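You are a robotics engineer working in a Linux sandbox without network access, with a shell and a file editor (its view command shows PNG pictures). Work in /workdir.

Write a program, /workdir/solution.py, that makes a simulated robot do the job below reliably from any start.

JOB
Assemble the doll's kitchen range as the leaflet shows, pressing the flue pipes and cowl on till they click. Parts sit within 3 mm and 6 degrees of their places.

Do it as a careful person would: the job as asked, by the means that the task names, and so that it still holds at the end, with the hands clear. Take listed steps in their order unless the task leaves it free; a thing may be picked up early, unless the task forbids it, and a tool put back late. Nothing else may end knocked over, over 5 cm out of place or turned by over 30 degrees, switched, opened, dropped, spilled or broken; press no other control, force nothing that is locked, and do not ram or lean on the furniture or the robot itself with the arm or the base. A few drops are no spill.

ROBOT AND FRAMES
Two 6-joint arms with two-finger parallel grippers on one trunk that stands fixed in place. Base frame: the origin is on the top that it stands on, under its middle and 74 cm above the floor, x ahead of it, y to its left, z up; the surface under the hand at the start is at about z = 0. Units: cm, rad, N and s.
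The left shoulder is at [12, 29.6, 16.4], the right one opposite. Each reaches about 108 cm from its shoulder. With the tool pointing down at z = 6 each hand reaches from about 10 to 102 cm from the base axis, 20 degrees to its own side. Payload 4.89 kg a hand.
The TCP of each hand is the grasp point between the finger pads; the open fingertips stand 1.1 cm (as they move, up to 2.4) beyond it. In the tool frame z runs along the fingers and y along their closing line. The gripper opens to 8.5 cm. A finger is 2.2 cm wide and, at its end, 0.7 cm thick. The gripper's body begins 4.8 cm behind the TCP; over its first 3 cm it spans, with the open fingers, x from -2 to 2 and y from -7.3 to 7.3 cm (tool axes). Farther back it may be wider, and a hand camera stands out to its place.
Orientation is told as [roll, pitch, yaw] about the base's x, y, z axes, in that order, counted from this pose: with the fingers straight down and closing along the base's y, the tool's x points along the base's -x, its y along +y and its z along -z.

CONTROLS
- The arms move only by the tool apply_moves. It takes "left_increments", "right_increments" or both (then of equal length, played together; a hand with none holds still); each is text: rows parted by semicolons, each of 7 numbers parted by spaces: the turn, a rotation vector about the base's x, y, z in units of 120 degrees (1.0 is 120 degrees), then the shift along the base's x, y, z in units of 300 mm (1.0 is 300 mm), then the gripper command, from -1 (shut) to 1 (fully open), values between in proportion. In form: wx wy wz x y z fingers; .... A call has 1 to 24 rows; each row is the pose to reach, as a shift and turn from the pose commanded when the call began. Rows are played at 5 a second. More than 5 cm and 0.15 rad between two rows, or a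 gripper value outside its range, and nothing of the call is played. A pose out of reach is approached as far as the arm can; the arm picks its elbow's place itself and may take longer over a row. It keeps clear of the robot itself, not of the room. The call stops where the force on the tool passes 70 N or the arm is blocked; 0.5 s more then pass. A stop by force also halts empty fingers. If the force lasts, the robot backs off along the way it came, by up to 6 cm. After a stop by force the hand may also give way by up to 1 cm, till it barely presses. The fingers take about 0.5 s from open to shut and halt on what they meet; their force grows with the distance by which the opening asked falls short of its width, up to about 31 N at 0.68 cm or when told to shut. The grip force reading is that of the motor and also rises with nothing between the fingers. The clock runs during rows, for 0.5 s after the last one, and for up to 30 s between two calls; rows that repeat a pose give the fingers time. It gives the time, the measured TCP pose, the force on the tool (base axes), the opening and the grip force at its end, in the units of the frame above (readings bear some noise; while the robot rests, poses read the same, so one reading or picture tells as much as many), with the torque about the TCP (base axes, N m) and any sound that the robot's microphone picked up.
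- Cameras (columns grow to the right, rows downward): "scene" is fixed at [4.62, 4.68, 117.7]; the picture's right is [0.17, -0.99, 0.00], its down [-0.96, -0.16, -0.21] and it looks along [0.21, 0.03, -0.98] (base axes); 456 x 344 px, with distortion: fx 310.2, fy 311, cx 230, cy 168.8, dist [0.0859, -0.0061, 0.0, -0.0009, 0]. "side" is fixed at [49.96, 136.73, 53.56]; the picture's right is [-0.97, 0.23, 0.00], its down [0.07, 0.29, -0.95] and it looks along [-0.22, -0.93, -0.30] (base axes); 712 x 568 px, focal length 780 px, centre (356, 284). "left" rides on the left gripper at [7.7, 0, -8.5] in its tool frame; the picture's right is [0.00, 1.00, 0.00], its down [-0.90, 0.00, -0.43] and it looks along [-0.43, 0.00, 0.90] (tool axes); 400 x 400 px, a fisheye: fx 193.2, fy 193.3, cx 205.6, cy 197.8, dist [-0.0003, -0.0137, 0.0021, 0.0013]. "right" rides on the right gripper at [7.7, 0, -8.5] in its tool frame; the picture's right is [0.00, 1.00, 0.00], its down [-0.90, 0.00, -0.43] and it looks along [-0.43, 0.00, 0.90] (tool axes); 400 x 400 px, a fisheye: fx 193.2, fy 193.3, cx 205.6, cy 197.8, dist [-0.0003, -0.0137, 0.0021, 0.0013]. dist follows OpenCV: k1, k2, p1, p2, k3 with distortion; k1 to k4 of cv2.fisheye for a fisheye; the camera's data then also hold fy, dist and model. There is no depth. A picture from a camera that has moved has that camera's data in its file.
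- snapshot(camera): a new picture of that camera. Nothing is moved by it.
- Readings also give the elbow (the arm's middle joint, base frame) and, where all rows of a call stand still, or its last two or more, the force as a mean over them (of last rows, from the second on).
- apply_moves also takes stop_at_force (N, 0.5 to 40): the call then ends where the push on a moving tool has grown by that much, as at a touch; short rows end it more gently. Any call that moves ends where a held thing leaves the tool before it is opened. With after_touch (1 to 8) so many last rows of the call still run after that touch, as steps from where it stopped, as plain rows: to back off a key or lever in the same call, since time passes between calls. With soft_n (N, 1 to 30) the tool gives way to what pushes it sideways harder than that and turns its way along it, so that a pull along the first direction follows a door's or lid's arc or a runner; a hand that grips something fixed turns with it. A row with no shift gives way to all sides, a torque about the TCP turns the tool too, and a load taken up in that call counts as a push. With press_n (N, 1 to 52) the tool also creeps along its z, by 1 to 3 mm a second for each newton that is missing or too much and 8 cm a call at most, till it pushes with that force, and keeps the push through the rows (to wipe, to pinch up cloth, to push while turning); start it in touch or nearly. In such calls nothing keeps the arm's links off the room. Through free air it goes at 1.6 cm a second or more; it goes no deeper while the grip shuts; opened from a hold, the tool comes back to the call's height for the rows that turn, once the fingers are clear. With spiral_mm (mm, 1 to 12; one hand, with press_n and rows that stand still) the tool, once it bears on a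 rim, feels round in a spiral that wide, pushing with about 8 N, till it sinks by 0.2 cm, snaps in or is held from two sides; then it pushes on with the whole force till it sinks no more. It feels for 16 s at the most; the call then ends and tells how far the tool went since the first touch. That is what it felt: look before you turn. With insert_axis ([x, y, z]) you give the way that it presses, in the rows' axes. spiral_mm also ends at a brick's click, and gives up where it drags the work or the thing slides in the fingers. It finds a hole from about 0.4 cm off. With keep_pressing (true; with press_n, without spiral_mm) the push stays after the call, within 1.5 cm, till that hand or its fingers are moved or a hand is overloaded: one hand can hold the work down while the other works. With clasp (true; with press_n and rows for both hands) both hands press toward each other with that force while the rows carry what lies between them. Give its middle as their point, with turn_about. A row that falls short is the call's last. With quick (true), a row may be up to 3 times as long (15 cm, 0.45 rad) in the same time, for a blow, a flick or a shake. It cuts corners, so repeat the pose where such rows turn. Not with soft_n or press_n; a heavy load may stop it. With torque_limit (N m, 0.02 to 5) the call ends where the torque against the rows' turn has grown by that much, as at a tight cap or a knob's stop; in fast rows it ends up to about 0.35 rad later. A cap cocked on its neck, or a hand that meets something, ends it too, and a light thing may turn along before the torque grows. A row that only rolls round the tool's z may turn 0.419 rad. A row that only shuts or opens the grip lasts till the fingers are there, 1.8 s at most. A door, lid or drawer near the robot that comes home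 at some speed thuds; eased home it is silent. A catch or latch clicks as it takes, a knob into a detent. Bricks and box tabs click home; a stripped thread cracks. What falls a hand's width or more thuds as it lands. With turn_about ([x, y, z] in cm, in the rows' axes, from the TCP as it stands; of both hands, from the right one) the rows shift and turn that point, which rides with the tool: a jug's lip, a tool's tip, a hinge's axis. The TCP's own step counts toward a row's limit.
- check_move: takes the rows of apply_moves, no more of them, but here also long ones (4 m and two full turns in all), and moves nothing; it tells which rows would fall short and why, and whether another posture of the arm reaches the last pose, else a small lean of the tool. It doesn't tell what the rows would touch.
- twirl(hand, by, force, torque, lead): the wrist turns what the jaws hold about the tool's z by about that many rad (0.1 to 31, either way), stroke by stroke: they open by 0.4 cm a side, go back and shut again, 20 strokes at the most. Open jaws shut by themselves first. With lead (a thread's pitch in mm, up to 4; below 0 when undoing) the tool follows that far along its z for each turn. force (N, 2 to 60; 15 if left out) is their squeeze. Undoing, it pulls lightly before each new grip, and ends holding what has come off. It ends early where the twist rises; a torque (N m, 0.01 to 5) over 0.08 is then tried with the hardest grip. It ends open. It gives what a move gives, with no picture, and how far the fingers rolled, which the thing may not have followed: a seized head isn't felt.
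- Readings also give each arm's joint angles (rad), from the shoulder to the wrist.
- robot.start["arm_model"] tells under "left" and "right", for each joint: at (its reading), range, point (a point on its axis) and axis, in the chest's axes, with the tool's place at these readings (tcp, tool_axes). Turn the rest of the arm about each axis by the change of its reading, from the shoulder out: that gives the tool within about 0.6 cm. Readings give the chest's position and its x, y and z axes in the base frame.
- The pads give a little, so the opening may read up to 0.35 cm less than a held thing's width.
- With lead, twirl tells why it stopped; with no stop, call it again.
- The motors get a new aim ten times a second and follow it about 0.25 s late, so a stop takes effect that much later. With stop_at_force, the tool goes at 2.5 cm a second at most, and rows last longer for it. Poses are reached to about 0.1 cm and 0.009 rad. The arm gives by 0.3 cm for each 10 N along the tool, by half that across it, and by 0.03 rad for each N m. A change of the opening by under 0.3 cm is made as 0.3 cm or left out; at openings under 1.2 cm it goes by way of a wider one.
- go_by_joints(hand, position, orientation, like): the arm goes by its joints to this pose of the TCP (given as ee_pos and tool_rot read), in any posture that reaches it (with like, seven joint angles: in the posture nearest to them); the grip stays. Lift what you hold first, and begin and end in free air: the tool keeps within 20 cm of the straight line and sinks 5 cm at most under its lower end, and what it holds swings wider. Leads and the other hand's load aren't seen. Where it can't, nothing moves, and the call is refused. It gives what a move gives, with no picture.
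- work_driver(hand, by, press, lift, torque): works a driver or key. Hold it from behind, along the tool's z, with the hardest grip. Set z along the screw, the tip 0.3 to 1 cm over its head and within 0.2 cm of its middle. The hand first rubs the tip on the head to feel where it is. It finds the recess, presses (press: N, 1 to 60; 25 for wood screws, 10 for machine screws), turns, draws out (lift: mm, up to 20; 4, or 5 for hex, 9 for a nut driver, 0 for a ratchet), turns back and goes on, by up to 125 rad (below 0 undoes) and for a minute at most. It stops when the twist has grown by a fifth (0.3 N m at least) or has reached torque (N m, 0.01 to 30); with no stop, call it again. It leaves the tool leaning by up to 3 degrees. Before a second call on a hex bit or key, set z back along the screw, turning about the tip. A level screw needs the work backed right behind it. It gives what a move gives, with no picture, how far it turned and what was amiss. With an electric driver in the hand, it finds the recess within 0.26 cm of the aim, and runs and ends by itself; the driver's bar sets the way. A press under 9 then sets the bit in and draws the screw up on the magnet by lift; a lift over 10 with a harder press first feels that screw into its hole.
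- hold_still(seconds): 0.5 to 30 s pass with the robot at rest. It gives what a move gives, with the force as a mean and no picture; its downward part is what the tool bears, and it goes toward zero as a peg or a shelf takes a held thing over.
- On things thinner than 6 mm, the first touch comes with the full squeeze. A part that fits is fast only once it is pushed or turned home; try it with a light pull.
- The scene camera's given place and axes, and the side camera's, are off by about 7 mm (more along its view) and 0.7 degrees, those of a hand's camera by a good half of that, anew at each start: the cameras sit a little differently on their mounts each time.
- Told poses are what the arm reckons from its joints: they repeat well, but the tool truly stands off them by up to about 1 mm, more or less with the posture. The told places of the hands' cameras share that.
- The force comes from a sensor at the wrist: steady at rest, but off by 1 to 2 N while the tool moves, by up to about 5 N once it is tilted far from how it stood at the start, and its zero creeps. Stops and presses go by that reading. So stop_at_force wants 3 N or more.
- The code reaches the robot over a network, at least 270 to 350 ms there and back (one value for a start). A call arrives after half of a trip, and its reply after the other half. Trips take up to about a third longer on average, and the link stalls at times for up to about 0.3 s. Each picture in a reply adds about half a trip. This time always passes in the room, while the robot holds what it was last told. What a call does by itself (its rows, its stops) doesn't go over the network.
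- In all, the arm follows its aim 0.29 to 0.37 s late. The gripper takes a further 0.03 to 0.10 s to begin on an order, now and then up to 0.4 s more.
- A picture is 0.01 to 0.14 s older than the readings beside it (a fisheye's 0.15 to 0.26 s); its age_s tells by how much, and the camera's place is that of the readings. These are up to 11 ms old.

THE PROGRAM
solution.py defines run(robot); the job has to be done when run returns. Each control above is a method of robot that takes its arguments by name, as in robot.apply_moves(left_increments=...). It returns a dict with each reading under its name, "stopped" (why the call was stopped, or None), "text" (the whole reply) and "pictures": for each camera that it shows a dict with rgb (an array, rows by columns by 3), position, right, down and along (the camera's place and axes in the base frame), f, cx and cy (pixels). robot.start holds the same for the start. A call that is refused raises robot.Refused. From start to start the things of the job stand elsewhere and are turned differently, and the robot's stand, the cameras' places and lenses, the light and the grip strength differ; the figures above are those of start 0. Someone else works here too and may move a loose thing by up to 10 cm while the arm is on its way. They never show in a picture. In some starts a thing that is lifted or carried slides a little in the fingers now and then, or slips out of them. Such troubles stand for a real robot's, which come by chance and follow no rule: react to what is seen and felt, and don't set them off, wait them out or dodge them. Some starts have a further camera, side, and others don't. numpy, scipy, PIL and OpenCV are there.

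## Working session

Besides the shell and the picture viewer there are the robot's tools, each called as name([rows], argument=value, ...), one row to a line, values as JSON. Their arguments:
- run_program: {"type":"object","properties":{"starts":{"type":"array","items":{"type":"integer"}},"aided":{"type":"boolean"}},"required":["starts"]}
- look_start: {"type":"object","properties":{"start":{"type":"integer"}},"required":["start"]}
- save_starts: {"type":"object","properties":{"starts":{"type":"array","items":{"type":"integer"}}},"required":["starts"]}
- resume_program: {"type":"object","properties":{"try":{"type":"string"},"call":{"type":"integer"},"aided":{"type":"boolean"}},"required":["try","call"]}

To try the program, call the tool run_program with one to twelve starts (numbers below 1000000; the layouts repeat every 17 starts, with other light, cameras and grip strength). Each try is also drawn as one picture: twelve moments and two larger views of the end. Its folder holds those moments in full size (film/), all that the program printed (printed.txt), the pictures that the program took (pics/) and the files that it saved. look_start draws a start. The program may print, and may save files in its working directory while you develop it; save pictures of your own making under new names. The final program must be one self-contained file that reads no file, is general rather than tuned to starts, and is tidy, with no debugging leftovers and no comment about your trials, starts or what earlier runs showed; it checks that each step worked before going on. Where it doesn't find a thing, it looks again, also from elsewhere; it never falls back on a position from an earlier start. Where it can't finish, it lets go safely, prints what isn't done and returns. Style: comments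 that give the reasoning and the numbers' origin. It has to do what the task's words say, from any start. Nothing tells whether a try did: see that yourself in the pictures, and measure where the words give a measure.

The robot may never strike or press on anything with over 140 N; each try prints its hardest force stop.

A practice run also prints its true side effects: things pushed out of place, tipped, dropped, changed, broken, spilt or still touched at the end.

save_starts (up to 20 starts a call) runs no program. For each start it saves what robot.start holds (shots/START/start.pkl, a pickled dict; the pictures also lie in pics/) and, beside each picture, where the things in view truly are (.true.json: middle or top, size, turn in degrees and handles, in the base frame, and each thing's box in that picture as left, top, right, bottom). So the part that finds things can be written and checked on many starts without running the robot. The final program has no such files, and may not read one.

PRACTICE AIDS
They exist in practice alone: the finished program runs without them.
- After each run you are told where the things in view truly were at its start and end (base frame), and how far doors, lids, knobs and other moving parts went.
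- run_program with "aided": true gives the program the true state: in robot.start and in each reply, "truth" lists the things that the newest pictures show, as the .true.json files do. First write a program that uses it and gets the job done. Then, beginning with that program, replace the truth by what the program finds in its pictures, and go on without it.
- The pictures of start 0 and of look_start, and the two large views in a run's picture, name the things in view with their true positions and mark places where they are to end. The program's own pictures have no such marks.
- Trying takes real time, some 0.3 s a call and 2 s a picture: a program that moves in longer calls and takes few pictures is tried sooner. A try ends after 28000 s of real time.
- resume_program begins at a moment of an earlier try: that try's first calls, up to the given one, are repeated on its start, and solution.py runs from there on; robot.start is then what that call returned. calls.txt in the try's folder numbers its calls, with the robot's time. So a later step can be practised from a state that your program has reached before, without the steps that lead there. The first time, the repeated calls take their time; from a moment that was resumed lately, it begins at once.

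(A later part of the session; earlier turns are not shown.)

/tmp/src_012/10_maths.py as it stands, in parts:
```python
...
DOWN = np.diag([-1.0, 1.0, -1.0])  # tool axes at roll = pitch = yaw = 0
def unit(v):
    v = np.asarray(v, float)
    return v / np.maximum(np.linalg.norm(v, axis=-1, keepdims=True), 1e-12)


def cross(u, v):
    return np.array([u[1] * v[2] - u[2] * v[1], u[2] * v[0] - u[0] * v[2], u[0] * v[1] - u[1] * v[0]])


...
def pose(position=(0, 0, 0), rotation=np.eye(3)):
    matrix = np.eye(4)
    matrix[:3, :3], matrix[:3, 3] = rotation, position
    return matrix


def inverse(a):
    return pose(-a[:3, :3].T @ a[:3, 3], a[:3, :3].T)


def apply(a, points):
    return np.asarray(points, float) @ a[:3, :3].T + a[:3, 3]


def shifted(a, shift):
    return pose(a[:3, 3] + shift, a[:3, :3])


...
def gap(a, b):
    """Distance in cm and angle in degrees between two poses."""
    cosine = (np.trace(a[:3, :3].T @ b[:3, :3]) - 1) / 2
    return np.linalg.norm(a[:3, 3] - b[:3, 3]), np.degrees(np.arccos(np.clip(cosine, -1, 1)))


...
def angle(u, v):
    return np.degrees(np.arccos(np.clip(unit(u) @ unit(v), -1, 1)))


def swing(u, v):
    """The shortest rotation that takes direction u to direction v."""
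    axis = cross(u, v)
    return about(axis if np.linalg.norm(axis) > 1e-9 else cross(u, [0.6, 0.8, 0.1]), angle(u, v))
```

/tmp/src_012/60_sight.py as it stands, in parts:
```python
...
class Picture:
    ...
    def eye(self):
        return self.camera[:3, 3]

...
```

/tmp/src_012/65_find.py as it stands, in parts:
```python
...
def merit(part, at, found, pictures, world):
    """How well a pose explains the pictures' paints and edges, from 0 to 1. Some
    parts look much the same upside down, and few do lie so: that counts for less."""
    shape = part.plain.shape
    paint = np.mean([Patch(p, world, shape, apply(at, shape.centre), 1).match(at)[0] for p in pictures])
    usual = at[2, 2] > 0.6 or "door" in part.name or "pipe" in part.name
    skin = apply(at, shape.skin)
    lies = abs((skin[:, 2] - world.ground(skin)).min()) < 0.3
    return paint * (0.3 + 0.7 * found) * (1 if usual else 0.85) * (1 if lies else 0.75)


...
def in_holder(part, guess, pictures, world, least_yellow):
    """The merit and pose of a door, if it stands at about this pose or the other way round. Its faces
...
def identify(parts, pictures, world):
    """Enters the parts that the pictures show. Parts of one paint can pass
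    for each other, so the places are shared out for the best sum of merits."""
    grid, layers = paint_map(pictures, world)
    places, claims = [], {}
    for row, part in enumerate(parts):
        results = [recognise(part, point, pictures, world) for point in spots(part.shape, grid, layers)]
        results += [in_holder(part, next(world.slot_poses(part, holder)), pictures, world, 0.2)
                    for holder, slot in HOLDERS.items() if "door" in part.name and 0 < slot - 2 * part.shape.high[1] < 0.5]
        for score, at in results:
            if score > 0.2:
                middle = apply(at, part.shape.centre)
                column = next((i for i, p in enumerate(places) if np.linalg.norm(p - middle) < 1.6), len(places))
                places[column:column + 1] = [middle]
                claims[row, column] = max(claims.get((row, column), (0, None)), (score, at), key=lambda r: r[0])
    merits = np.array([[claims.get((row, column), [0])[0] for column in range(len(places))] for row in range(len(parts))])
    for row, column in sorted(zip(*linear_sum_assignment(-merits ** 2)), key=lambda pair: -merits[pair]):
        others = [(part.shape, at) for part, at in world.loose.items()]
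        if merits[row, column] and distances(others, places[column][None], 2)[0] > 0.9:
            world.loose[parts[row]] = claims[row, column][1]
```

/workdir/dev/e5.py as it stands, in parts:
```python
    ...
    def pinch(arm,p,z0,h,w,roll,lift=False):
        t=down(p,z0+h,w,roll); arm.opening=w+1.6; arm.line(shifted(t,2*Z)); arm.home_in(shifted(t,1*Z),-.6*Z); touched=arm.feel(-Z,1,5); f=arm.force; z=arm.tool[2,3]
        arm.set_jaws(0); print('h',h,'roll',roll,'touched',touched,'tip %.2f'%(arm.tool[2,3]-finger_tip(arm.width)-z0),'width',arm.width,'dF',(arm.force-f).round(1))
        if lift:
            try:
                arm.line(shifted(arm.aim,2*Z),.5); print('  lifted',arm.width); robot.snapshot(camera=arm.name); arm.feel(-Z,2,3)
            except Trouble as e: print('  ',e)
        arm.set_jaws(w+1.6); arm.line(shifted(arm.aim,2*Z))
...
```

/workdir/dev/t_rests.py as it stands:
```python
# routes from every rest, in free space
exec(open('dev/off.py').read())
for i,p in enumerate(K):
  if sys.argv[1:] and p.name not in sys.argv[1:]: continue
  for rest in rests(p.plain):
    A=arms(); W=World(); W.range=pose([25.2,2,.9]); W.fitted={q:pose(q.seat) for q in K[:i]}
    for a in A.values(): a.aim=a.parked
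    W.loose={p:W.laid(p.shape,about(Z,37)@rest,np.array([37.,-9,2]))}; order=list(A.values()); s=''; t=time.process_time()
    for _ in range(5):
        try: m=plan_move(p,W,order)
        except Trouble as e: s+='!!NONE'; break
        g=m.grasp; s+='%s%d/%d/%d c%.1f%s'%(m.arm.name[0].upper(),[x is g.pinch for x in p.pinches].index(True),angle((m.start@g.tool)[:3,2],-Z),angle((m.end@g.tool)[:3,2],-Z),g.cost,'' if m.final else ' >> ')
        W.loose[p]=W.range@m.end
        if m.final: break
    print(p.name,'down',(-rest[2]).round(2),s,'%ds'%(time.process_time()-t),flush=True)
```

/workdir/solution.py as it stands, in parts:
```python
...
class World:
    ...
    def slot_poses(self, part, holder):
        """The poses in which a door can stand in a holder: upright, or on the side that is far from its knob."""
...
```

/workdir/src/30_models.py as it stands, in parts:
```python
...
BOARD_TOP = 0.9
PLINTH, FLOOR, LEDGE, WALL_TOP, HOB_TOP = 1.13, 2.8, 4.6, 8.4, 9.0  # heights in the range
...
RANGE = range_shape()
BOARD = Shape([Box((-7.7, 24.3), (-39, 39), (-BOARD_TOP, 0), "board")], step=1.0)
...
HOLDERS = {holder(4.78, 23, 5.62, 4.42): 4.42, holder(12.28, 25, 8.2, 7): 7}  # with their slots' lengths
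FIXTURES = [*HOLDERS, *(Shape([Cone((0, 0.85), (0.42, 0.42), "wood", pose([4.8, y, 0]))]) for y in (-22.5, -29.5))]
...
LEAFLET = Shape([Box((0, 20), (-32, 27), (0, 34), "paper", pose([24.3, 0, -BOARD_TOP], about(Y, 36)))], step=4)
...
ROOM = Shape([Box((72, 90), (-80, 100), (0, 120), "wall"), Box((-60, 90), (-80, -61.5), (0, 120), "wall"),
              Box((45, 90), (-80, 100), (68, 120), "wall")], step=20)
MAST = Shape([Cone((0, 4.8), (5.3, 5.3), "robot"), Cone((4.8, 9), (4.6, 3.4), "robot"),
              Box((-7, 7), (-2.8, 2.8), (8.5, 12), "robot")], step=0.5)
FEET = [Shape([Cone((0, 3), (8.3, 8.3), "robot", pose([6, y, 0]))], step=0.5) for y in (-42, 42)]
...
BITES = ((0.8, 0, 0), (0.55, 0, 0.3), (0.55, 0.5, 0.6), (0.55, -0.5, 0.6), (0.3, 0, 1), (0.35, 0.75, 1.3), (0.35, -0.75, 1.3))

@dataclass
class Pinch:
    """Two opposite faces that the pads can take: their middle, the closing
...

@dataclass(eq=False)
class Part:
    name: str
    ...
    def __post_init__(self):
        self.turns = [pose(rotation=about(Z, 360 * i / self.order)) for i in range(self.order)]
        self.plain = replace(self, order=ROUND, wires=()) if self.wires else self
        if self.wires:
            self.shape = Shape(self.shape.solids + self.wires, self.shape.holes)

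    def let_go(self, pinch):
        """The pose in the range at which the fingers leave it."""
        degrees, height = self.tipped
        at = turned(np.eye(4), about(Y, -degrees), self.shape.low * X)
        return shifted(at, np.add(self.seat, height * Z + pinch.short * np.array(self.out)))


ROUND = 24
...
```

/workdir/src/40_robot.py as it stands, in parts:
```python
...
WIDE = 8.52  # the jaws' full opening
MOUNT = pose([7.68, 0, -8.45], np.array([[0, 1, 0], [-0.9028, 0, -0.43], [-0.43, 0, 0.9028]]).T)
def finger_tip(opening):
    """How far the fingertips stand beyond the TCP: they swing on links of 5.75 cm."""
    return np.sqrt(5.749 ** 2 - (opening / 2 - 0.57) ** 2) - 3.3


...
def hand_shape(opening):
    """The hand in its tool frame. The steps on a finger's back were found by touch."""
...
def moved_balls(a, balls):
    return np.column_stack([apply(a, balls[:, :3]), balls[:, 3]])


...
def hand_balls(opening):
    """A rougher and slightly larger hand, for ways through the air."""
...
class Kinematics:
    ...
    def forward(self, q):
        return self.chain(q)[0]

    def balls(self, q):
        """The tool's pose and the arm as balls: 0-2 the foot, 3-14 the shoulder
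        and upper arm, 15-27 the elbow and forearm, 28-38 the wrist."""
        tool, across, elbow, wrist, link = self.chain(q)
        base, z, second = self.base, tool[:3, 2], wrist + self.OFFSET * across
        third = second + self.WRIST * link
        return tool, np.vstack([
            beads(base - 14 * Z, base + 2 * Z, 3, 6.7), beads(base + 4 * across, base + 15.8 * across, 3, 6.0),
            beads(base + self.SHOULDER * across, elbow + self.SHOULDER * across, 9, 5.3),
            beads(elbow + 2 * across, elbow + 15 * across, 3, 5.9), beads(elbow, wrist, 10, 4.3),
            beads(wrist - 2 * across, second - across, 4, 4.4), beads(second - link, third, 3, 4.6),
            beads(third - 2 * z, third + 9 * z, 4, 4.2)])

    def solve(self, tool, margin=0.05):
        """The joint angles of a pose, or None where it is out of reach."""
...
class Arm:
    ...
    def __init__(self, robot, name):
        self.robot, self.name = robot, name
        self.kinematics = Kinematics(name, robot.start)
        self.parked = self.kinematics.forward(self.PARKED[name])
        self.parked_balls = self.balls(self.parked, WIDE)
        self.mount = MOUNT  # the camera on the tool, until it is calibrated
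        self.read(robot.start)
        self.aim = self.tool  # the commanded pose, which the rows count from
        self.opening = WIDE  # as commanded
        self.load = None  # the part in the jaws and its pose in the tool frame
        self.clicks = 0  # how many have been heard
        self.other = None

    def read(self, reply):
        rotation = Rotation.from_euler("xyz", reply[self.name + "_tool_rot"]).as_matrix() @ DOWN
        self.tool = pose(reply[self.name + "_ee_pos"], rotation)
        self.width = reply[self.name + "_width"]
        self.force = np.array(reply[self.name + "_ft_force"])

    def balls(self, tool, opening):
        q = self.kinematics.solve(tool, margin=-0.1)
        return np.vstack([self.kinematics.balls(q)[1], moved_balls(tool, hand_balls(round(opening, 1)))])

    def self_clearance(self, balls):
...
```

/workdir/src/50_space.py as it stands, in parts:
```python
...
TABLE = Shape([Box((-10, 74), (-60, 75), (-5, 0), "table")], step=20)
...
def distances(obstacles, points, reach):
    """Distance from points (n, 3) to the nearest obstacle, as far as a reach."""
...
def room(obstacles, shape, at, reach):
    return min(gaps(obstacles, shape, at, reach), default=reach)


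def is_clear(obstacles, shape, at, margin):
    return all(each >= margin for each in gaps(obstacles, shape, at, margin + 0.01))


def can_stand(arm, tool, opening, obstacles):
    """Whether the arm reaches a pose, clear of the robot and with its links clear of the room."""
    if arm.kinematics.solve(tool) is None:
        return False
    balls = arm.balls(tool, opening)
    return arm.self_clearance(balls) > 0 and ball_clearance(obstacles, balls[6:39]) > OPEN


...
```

```bash
cd /workdir && python3 - <<'E'
def sub(f,a,b,n=1):
    s=open(f).read(); assert s.count(a)>=1,(f,a); s=s.replace(a,b) if n==0 else s.replace(a,b,n); open(f,'w').write(s)
f='src/40_robot.py'
sub(f,'''        self.parked = self.kinematics.forward(self.PARKED[name])
        self.parked_balls = self.balls(self.parked, WIDE)
        self.mount = MOUNT  # the camera on the tool, until it is calibrated
        self.read(robot.start)
''','''        self.read(robot.start)
        self.parked = self.kinematics.forward(self.PARKED[name])
        self.parked_balls = self.balls(self.parked, WIDE)
        self.mount = MOUNT  # the camera on the tool, until it is calibrated
''')
sub(f,'''        self.width = reply[self.name + "_width"]
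''','''        self.joints = np.delete(reply[self.name + "_joint angles"], 2)  # the third reading is no joint
        self.width = reply[self.name + "_width"]
''')
sub(f,'''        return np.vstack([self.kinematics.balls(q)[1], moved_balls(tool, hand_balls(round(opening, 1)))])''',
'''        return np.vstack([self.kinematics.balls(self.joints if q is None else q), moved_balls(tool, hand_balls(round(opening, 1)))])''')
sub(f,'''        """The tool's pose and the arm as balls: 0-2 the foot, 3-14 the shoulder
        and upper arm, 15-27 the elbow and forearm, 28-38 the wrist."""''','''        """The arm as balls: 0-2 the foot, 3-14 the shoulder and
        upper arm, 15-27 the elbow and forearm, 28-38 the wrist."""''')
sub(f,"        return tool, np.vstack([\n","        return np.vstack([\n")
E
cat > src/55_world.py <<'E'
# --------------------------------------------------------------------------
# What is known of where things are.
# --------------------------------------------------------------------------

@lru_cache(maxsize=None)
def hull_of(part):
    """A part's convex hull, about its middle of mass."""
    shape = part.shape
    cloud = np.random.default_rng(0).uniform(shape.low, shape.high, (20000, 3))
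    return ConvexHull(shape.skin - cloud[shape.distance(cloud) < 0].mean(axis=0))


def mass_height(part, rotations):
    """How high a part's middle of mass is above a flat top, for rotations (..., 3, 3)."""
    hull = hull_of(part)
    return (-rotations[..., 2, :] @ hull.points[hull.vertices].T).max(axis=-1)


@lru_cache(maxsize=None)
def rests(part):
    """The ways in which a part can lie on a flat top, as rotations, upright first.
    It lies steadily where no tilt of 12 degrees would lower its middle."""
    tilts = np.array([about(about(Z, a) @ X, 12) for a in range(0, 360, 3)])
    found = []
    for *down, depth in sorted(hull_of(part).equations, key=lambda face: (face[2] > -0.999, -face[3])):
        if any(np.dot(down, t[:3, :3] @ rest[2]) < -0.9 for rest in found for t in part.turns):
            continue
        if part.order == ROUND:
            down = (np.hypot(*down[:2]), 0, down[2])
        rest = swing(down, -Z)
        if mass_height(part, tilts @ rest).min() > -depth - 0.003:
            found.append(rest)
    return found


def tippings(part, rest):
    """Rotations from which a part that is let go falls back into a rest, with 15 degrees to spare."""
    for axis in (X, -X, Y, -Y):
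        tipped = np.array([about(axis, a) @ rest for a in range(0, 95, 5)])
        highest = np.argmax(np.diff(mass_height(part, tipped), append=0) < 0)
        if highest > 5:
            yield tipped[highest - 3]


def headings(part, rest):
    """A rest turned about the vertical, in steps that move the part's rim by about a centimetre."""
    span = 360 / part.order if abs(rest[2, 2]) > 0.99 else 360
    return [about(Z, a) @ rest for a in np.linspace(0, span, int(span * part.shape.radius / 55) + 1, endpoint=False)]


class World:
    def __init__(self):
        self.range = None  # the range's pose; it is fixed on the board, but the board can slide
        self.loose = {}  # the parts that lie about, with their poses
        self.fitted = {}  # the parts in the range, with their poses in it

    def fixed(self):
        furniture = [(shape, np.eye(4)) for shape in (TABLE, ROOM, MAST, *FEET)]
        if self.range is None:
            return furniture
        return (furniture + [(shape, self.range) for shape in (BOARD, RANGE, LEAFLET, *FIXTURES)]
                + [(part.shape, self.range @ at) for part, at in self.fitted.items()])

    def things(self, *but):
        """Everything but the given shapes."""
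        things = self.fixed() + [(part.shape, at) for part, at in self.loose.items()]
        return [thing for thing in things if thing[0] not in but]

    def place_range(self, at):
        """Takes a measured pose of the range, less the tilt and height that are the arm's own error."""
        level = swing(at[:3, 2], Z) @ at[:3, :3]
        x, y, _ = apply(at, RANGE.centre) - level @ RANGE.centre
        self.range = pose([x, y, BOARD_TOP], level)

    def holder_of(self, part, at):
        """The holder in which a part stands at a pose, if any."""
        foot = apply(inverse(self.range) @ at, part.shape.solids[0].at[:3, 3])
        return next((holder for holder in HOLDERS if part.is_door and abs(at[2, 0]) < 0.2
                     and np.all(np.abs(foot - holder.centre)[:2] < (0.5, 2))), None)

    def propped_poses(self, part):
        """A door that lies flat can't be taken by its faces. It can when it stands on the plinth on the
        side that is far from its knob, leaning by the knob on a side wall, its top beyond the wall's end."""
        if not part.is_door:
            return []
        knob_head = np.array(part.pinches[0].point)
        lean = np.degrees(np.arctan2(0.85, part.shape.high[1] - knob_head[1]))
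        rotation = about(X, -lean) @ np.column_stack([-Y, -Z, X])
        skin = part.shape.skin @ rotation.T
        at = pose([2.35 - knob_head[2], -6.2 - skin[:, 1].max(), PLINTH - skin[:, 2].min()], rotation)
        return [self.range @ pose(rotation=about(Z, a)) @ at for a in (0, 180)]

    def is_propped(self, part, at):
        return any(np.all(np.less(gap(at, propped), (1, 12))) for propped in self.propped_poses(part))

    def way_out(self, part, at):
        """Up, and for a propped door also away from the range's corner."""
        corner = np.sign(apply(inverse(self.range) @ at, part.shape.centre)) * (0.5, 0.5, 0)
        return unit(Z + self.is_propped(part, at) * self.range[:3, :3] @ corner)

    def ground(self, points):
        """Height of the table, the board, the plinth or the fitted hob under each point."""
        heights = np.zeros(len(points))
        if self.range is None:
            return heights
        tops = [(BOARD, self.range), (RANGE, self.range)] + [(p.shape, self.range @ at) for p, at in self.fitted.items() if p.name == "hob"]
        for shape, at in tops:
            box = shape.solids[0]
            local = apply(inverse(at @ box.at), points)
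            heights[np.all(np.abs(local[:, :2]) < box.half[:2], axis=1) & (local[:, 2] > -4.5)] = (at @ box.at)[2, 3] + box.half[2]
        return heights

    def laid(self, shape, rotation, point):
        """The pose of a shape that is let down at a point until it touches."""
        at = pose(point - rotation @ shape.centre, rotation)
        skin = apply(at, shape.skin)
        return shifted(at, Z * (self.ground(skin * (1, 1, 0) + point[2] * Z) - skin[:, 2]).max())

    def tilts(self, shape, point, step):
        """A part that lies across the edge of the board or plinth may lean away from it."""
        ring = np.array([about(Z, a) @ X for a in range(0, 360, 10)])
        heights = self.ground(point + shape.radius * ring)
        if not 0.5 < np.ptp(heights) < 3:
            return [np.eye(3)]
        return [about(cross(heights @ ring, Z), a) for a in range(0, 52, step)]

    def leanings(self, shape, rotation, point):
        """The tilts at which it lies lowest there, as poses."""
        poses = [self.laid(shape, tilt @ rotation, point) for tilt in self.tilts(shape, point, 2)]
        heights = np.array([apply(at, shape.centre)[2] for at in poses])
        return [poses[i] for i in np.flatnonzero(heights == ndimage.minimum_filter1d(heights, 9))]


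E
python3 - <<'E'
def sub(f,a,b,n=1):
    s=open(f).read(); assert s.count(a)>=1,(f,a); s=s.replace(a,b) if n==0 else s.replace(a,b,n); open(f,'w').write(s)
f='/workdir/src/30_models.py'
sub(f,'''        self.turns = [pose(''','''        self.is_door = "door" in self.name
        self.turns = [pose(''')
f='/workdir/src/65_find.py'
sub(f,'''or "door" in part.name or "pipe"''','''or part.is_door or "pipe"''')
sub(f,'''        results += [in_holder(part, next(world.slot_poses(part, holder)), pictures, world, 0.2)
                    for holder, slot in HOLDERS.items() if "door" in part.name and 0 < slot - 2 * part.shape.high[1] < 0.5]''',
'''        results += [in_holder(part, world.range @ pose(holder.centre * (1, 1, 0)), pictures, world, 0.2)
                    for holder, slot in HOLDERS.items() if part.is_door and 0 < slot - 2 * part.shape.high[1] < 0.5]''')
E
cat > src/70_plan.py <<'E'
# --------------------------------------------------------------------------
# Planning: a grasp has to suit both the place where a part lies and the place
# where it goes. Where none does, the part is put down and taken anew.
# --------------------------------------------------------------------------

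HOVER = 4.0  # the hand stops so far above a grasp to look
GAPE = 0.6  # the jaws open by so much to let go


class Grasp:
    """The tool's pose in a part's frame."""

    def __init__(self, part, pinch, lean, flip, bite):
        depth, aside, cost = bite
        y, z = flip * pinch.axis, about(pinch.axis, lean) @ (X if pinch.axis[2] else -Z)
        x = cross(y, z)
        self.part, self.pinch, self.cost = part, pinch, pinch.cost + cost
        self.tool = pose(pinch.point + z * (depth - finger_tip(pinch.width)) + x * aside, np.column_stack([x, y, z]))
        self.tips = np.array([(1.1 * s, (pinch.width / 2 + 0.68) * t, finger_tip(pinch.width), 1) for s in (-1, 1) for t in (-1, 1)])
        self.opening = max(pinch.width + GAPE, 1.3)  # under 1.2 cm the jaws would go by way of a wider one

    def hand(self, wider):
        return hand_shape(round(self.pinch.width + wider, 1))

    @cached_property
    def fits(self):
        return (is_clear([(self.part.plain.shape, np.eye(4))], self.hand(0.25), self.tool, 0.04)
                and is_clear([(self.part.shape, np.eye(4))], self.hand(self.pinch.room), self.tool, 0.1))


@lru_cache(maxsize=None)
def grasps(part):
    return [Grasp(part, pinch, lean, flip, bite) for pinch in part.pinches
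            for lean, flip, bite in itertools.product(range(0, 360, 15), (1, -1), BITES)]


def way_back(tool, out=Z):
    """The open hand comes and goes as nearly along a direction as its pads let it."""
    return unit(out - (out @ tool[:3, 1]) * tool[:3, 1])


class Berth:
    """A place where a part is taken or left: a pose on the ground, or else its seat."""

    def __init__(self, part, world, at=None):
        self.part, self.world, self.at = part, world, at
        self.out = Z if at is None else world.way_out(part, at)
        # What is measured along with the part may come nearer than what is known from other pictures.
        things = world.things(part.shape)
        apart = [other.shape for other in world.loose] + [s for s in FIXTURES if at is None or s is not world.holder_of(part, at)]
        self.fixed, self.loose = ([thing for thing in things if (thing[0] in apart) == loose] for loose in (False, True))
        self.walls = [thing for thing in things if thing[0] is RANGE and at is not None]
        self.poses, self.lean, self.is_roomy, self.pose_for = map(
            lru_cache(maxsize=None), (self.poses, self.lean, self.is_roomy, self.pose_for))

    def poses(self, pinch):
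        """The part's pose in each of the turns that make no difference to it."""
        at = self.world.range @ self.part.let_go(pinch) if self.at is None else self.at
        return at @ np.array(self.part.turns)

    def lean(self, grasp):
        """The cost of the tool's lean in each of them, if the wrist and the fingertips are above the ground."""
        tools = self.poses(grasp.pinch) @ grasp.tool
        degrees = np.degrees(np.arccos(np.clip(-tools[:, 2, 2], -1, 1)))
        possible = degrees < (50 if self.at is None else 62)
        if possible.any():
            tips = (grasp.tips @ tools.transpose(0, 2, 1))[..., :3].reshape(-1, 3)
            possible &= (tips[:, 2] - self.world.ground(tips)).reshape(len(tools), -1).min(axis=1) > 0.08
        return np.where(possible, (degrees / 35) ** 2, np.inf)

    def ways(self, grasp, tool):
        """The ways of the open and the shut hand, as offsets from a pose."""
        out, travel = self.out, HOVER
        if self.at is None:
            out, travel = self.world.range[:3, :3] @ self.part.out, self.part.travel - grasp.pinch.short + self.part.lead
        return np.outer((0, 0.6, 1.5, HOVER), way_back(tool, self.out)), np.outer((0, 0.3, 0.6, 1), travel * out)

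    def is_roomy(self, grasp, index):
        at = self.poses(grasp.pinch)[index]
        tool = at @ grasp.tool
        wider = grasp.opening - grasp.pinch.width if self.at is None else grasp.pinch.room
        for way, hand, own in zip(self.ways(grasp, tool), (grasp.hand(wider), grasp.hand(0)), ([(self.part.plain.shape, at)], [])):
            for offset in way:
                if not all(is_clear(things, hand, shifted(tool, offset), margin)
                           for things, margin in ((self.fixed, 0.08), (self.loose, 0.3), (self.walls, 0.15), (own, 0.08))):
                    return False
        return True

    def pose_for(self, arm, grasp):
        """The turn of the part in which an arm can best use a grasp here, or None."""
        options, poses = [], self.poses(grasp.pinch)
        for index in np.flatnonzero(np.isfinite(self.lean(grasp))):
            q = arm.kinematics.solve(poses[index] @ grasp.tool, 0.15)
            if q is not None:
                options.append((self.lean(grasp)[index] + abs(q[4] - np.pi / 2) + 0.1 * abs(q[5] - arm.joints[5]), index))
        for _, index in sorted(options):
            tool = poses[index] @ grasp.tool
            ends = [tool] + [shifted(tool, way[-1]) for way in self.ways(grasp, tool)]
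            if (grasp.fits and self.is_roomy(grasp, index)
                    and all(can_stand(arm, end, WIDE, self.fixed + self.loose) for end in ends)):
                return poses[index]
        return None


@dataclass
class Move:
    arm: Arm
    grasp: Grasp
    start: np.ndarray  # the part's poses at both ends, in the range's frame, since the board can slide
    end: np.ndarray
    final: bool
    cost: float
    held: np.ndarray = None  # its pose in the tool frame when it was gripped, or last seen to have slid


def transfer(a, b, arms, shunned=()):
    """The cheapest move between two berths. The first arm is preferred, as it is out already."""
    usable = [grasp for grasp in grasps(a.part) if np.isfinite(a.lean(grasp).min())]
    options = [(grasp.cost + a.lean(grasp).min() + b.lean(grasp).min() + 0.4 * rank + 1.5 * shunned.count(grasp), arm, grasp)
               for grasp in usable for rank, arm in enumerate(arms)]
    for cost, arm, grasp in sorted(options, key=lambda option: option[0]):
        if np.isfinite(cost) and b.pose_for(arm, grasp) is not None and a.pose_for(arm, grasp) is not None:
            start, end = (inverse(a.world.range) @ berth.pose_for(arm, grasp) for berth in (a, b))
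            return Move(arm, grasp, start, end, b.at is None, cost)
    return None


def walls_for(part, world):
    return [thing for thing in world.things(part.shape) if thing[0] not in (BOARD, TABLE)]


def free_spots(part, world):
    """The roomiest places on the board behind the range, where both arms reach from all sides."""
    points = apply(world.range, [(x, y, 1) for x in range(9, 19) for y in range(-20, 21)])
    space = distances(walls_for(part, world), points, 12) - 0.08 * np.abs(points[:, 1])
    best = points[space.argmax()]
    return [best, points[np.argmax(space - 20 * (np.linalg.norm(points - best, axis=1) < 8))]]


def plan_move(part, world, arms, shunned=()):
    """The next move of a part on its way to its seat, or None where it can't be taken."""
    here, seat = Berth(part, world, world.loose[part]), Berth(part, world)
    move = transfer(here, seat, arms, shunned)
    if move or not transfer(here, here, arms):
        return move
    # A stop is a pose in which the part stays, with the poses from which it may be let fall into that.
    stops = [(Berth(part, world, at), []) for at in world.propped_poses(part) if is_clear(here.loose, part.shape, at, 0.5)]
    for spot, rest in itertools.product(free_spots(part, world), rests(part.plain)):
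        for heading in (about(Z, a) for a in range(0, 360 // part.order if abs(rest[2, 2]) > 0.99 else 360, 45)):
            stops.append((Berth(part, world, world.laid(part.shape, heading @ rest, spot)),
                          [world.laid(part.shape, heading @ tipped, spot) for tipped in tippings(part.plain, rest)]))
    goals = [seat]
    for _ in range(3):  # backwards from the seat, by one more stop each time
        nearer, routes = [], []
        for stop, falls in stops:
            onward = next(filter(None, (transfer(stop, goal, arms) for goal in goals)), None) if len(routes) < 3 else None
            if onward:
                nearer.append((stop, falls))
                move = transfer(here, stop, arms, shunned)
                routes += [(move.cost + onward.cost, move)] if move else []
        if routes:
            return min(routes, key=lambda route: route[0])[1]
        falling = [Berth(part, world, at) for _, falls in nearer for at in falls]
        move = next(filter(None, (transfer(here, fall, arms, shunned) for fall in falling)), None)
        if move:
            return move
        goals = [stop for stop, _ in nearer][:10] + falling[:10]
        stops = [each for each in stops if all(each[0] is not stop for stop, _ in nearer)]
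    return None


def shoves(part, world, arms):
    """Ways to push a part that can't be taken to where it has more room, the best first:
    the arm, the pose of its shut fingers behind the part, and their shift from there."""
    at, shape, walls = world.loose[part], part.plain.shape, walls_for(part, world)
    middle, skin, first = apply(at, shape.centre), apply(at, shape.skin), room(walls, shape, at, 0.5)
    hand, options = hand_shape(0.0), []
    for bearing in range(0, 360, 15):
        way = about(Z, bearing) @ X
        for distance in np.arange(0.5, 6.1, 0.5):
            if (room(walls, shape, shifted(at, distance * way), 0.5) < first - 0.1
                    or np.any(world.ground(skin + distance * way) > np.maximum(skin[:, 2], world.ground(skin)) + 0.2)):
                break
            if distance in (2, 4, 6):
                options.append((0.1 * distance - distances(walls, (middle + distance * way)[None], 12)[0], bearing, distance))
    leans = [np.eye(3)] + [about(about(Z, a) @ X, b) for b in (25, 45) for a in range(0, 360, 45)]
    for (_, bearing, distance), lean, roll in itertools.product(sorted(options), leans, (90, -90, 0, 180)):
        way, axes = about(Z, bearing) @ X, lean @ about(Z, bearing + roll) @ DOWN
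        tips = np.array([(1.1 * s, 0.68 * t, finger_tip(0)) for s in (-1, 1) for t in (-1, 1)]) @ axes.T
        for behind in np.arange(1.5, shape.radius + 3, 0.4):
            foot = (middle - behind * way - tips.mean(axis=0)) * (1, 1, 0)
            ground = max(world.ground(foot + tips * (1, 1, 0) + s * way + middle[2] * Z).max() for s in (0, distance + 1))
            tool = pose(foot + (ground + 0.2 - tips[:, 2].min()) * Z, axes)
            if all(is_clear([(shape, at)], hand, shifted(tool, up * Z), 0.3) for up in (0, 1.5)):
                break
        ends = [shifted(tool, offset) for offset in (HOVER * Z, 1.5 * Z, *np.outer((0, 0.3, 0.6, 1), (distance + 0.5) * way))]
        if all(is_clear(walls, hand, end, 0.2) for end in ends):
            yield from ((arm, tool, (distance + 0.5) * way) for arm in arms
                        if all(can_stand(arm, end, 0, world.things()) for end in ends[::5]))


E
python3 - <<'E'
def sub(f,a,b,n=1):
    s=open(f).read(); assert s.count(a)>=1,(f,a); s=s.replace(a,b) if n==0 else s.replace(a,b,n); open(f,'w').write(s)
f='/workdir/src/30_models.py'
sub(f,'''@dataclass
class Pinch:''','''@dataclass(eq=False)
class Pinch:''')
sub(f,'''        self.is_door = "door" in self.name
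''','''        self.is_door = "door" in self.name
        self.lead = 1.5 if self.out[2] else 0.6  # the hand waits so far before the way in
''')
f='/workdir/dev/t_plan.py'
sub(f,'''            try: m=plan_move(p,W,order)
            except Trouble as e: s+='!!NONE'; break
''','''            m=plan_move(p,W,order)
            if m is None:
                sh=next(shoves(p,W,order),None)
                if sh is None or s.count('SHOVE')>2: s+='!!NONE'; break
                s+='SHOVE%s %d '%(sh[2][:2].round(1),angle(sh[1][:3,2],-Z)); W.loose[p]=W.laid(p.shape,W.loose[p][:3,:3],apply(W.loose[p],p.shape.centre)+sh[2]*.9); continue
''')
sub(f,"a.aim=a.parked","a.aim=a.parked; a.joints=np.array(a.PARKED[a.name])")
f='/workdir/dev/t_rests.py'
sub(f,'''        try: m=plan_move(p,W,order)
        except Trouble as e: s+='!!NONE'; break
''','''        m=plan_move(p,W,order)
        if m is None: s+='!!NONE'; break
''')
sub(f,"        W.loose[p]=W.range@m.end\n","""        W.loose[p]=e=W.range@m.end
        if not m.final and not W.is_propped(p,e):
            best=None
            for r in rests(p.plain):
                for sp in p.turns:
                    dn=(e@sp)[:3,:3]@-r[2]; a=angle(dn,-Z); ax=cross(dn,-Z)
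                    h=mass_height(p.plain,np.array([about(ax if a>.1 else X,a*k/10)@e[:3,:3] for k in range(11)]))
                    if np.all(np.diff(h)<.01) and (best is None or a<best[0]): best=a,swing(dn,-Z)@e[:3,:3]
            if best is None: s+='??'; break
            if best[0]>2: s+='(falls %d) '%best[0]
            W.loose[p]=W.laid(p.shape,best[1],apply(e,p.shape.centre))
""")
E
(./py dev/t_plan.py "fire door" > /tmp/o1.txt 2>&1 &); ./py dev/t_rests.py "fire door" "oven door" 2>&1; sleep 30; cat /tmp/o1.txt
```

```text
oven door down [ 1. -0. -0.] L0/0/0 c2.0 >> L0/59/30 c2.3 2s
oven door down [-0.98  0.17 -0.  ] L1/35/36 c0.6 >> L3/45/45 c0.0 2s
fire door down [ 1. -0. -0.] L0/44/45 c2.3 0s
fire door down [-0.95  0.31  0.  ] L1/27/30 c0.6 >> L3/46/45 c0.6 3s
L2 fire d:SHOVE[3.3 5.6] 25 L1/26/30 c0.6 >> L3/46/45 c0.6
L6 fire d:L1/27/30 c0.6 >> L3/46/45 c0.6
L7 fire d:L1/26/30 c0.6 >> L3/46/45 c0.6
L9 fire d:L1/26/30 c0.6 >> L3/46/45 c0.6
L1 fire d:L1/26/30 c0.6 >> L3/46/45 c0.6
L3 fire d:R1/26/30 c0.6 >> R3/46/44 c0.6
L5 fire d:R2/41/15 c1.6 >> R3/46/45 c0.6
L8 fire d:R1/42/15 c0.6 >> R4/61/29 c0.9
L10 fire d:L1/27/30 c0.6 >> L3/46/44 c0.6
L12 fire d:L2/11/45 c2.3 >> L3/46/44 c0.6
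L13 fire d:L2/27/30 c1.6 >> L3/46/44 c0.6
```

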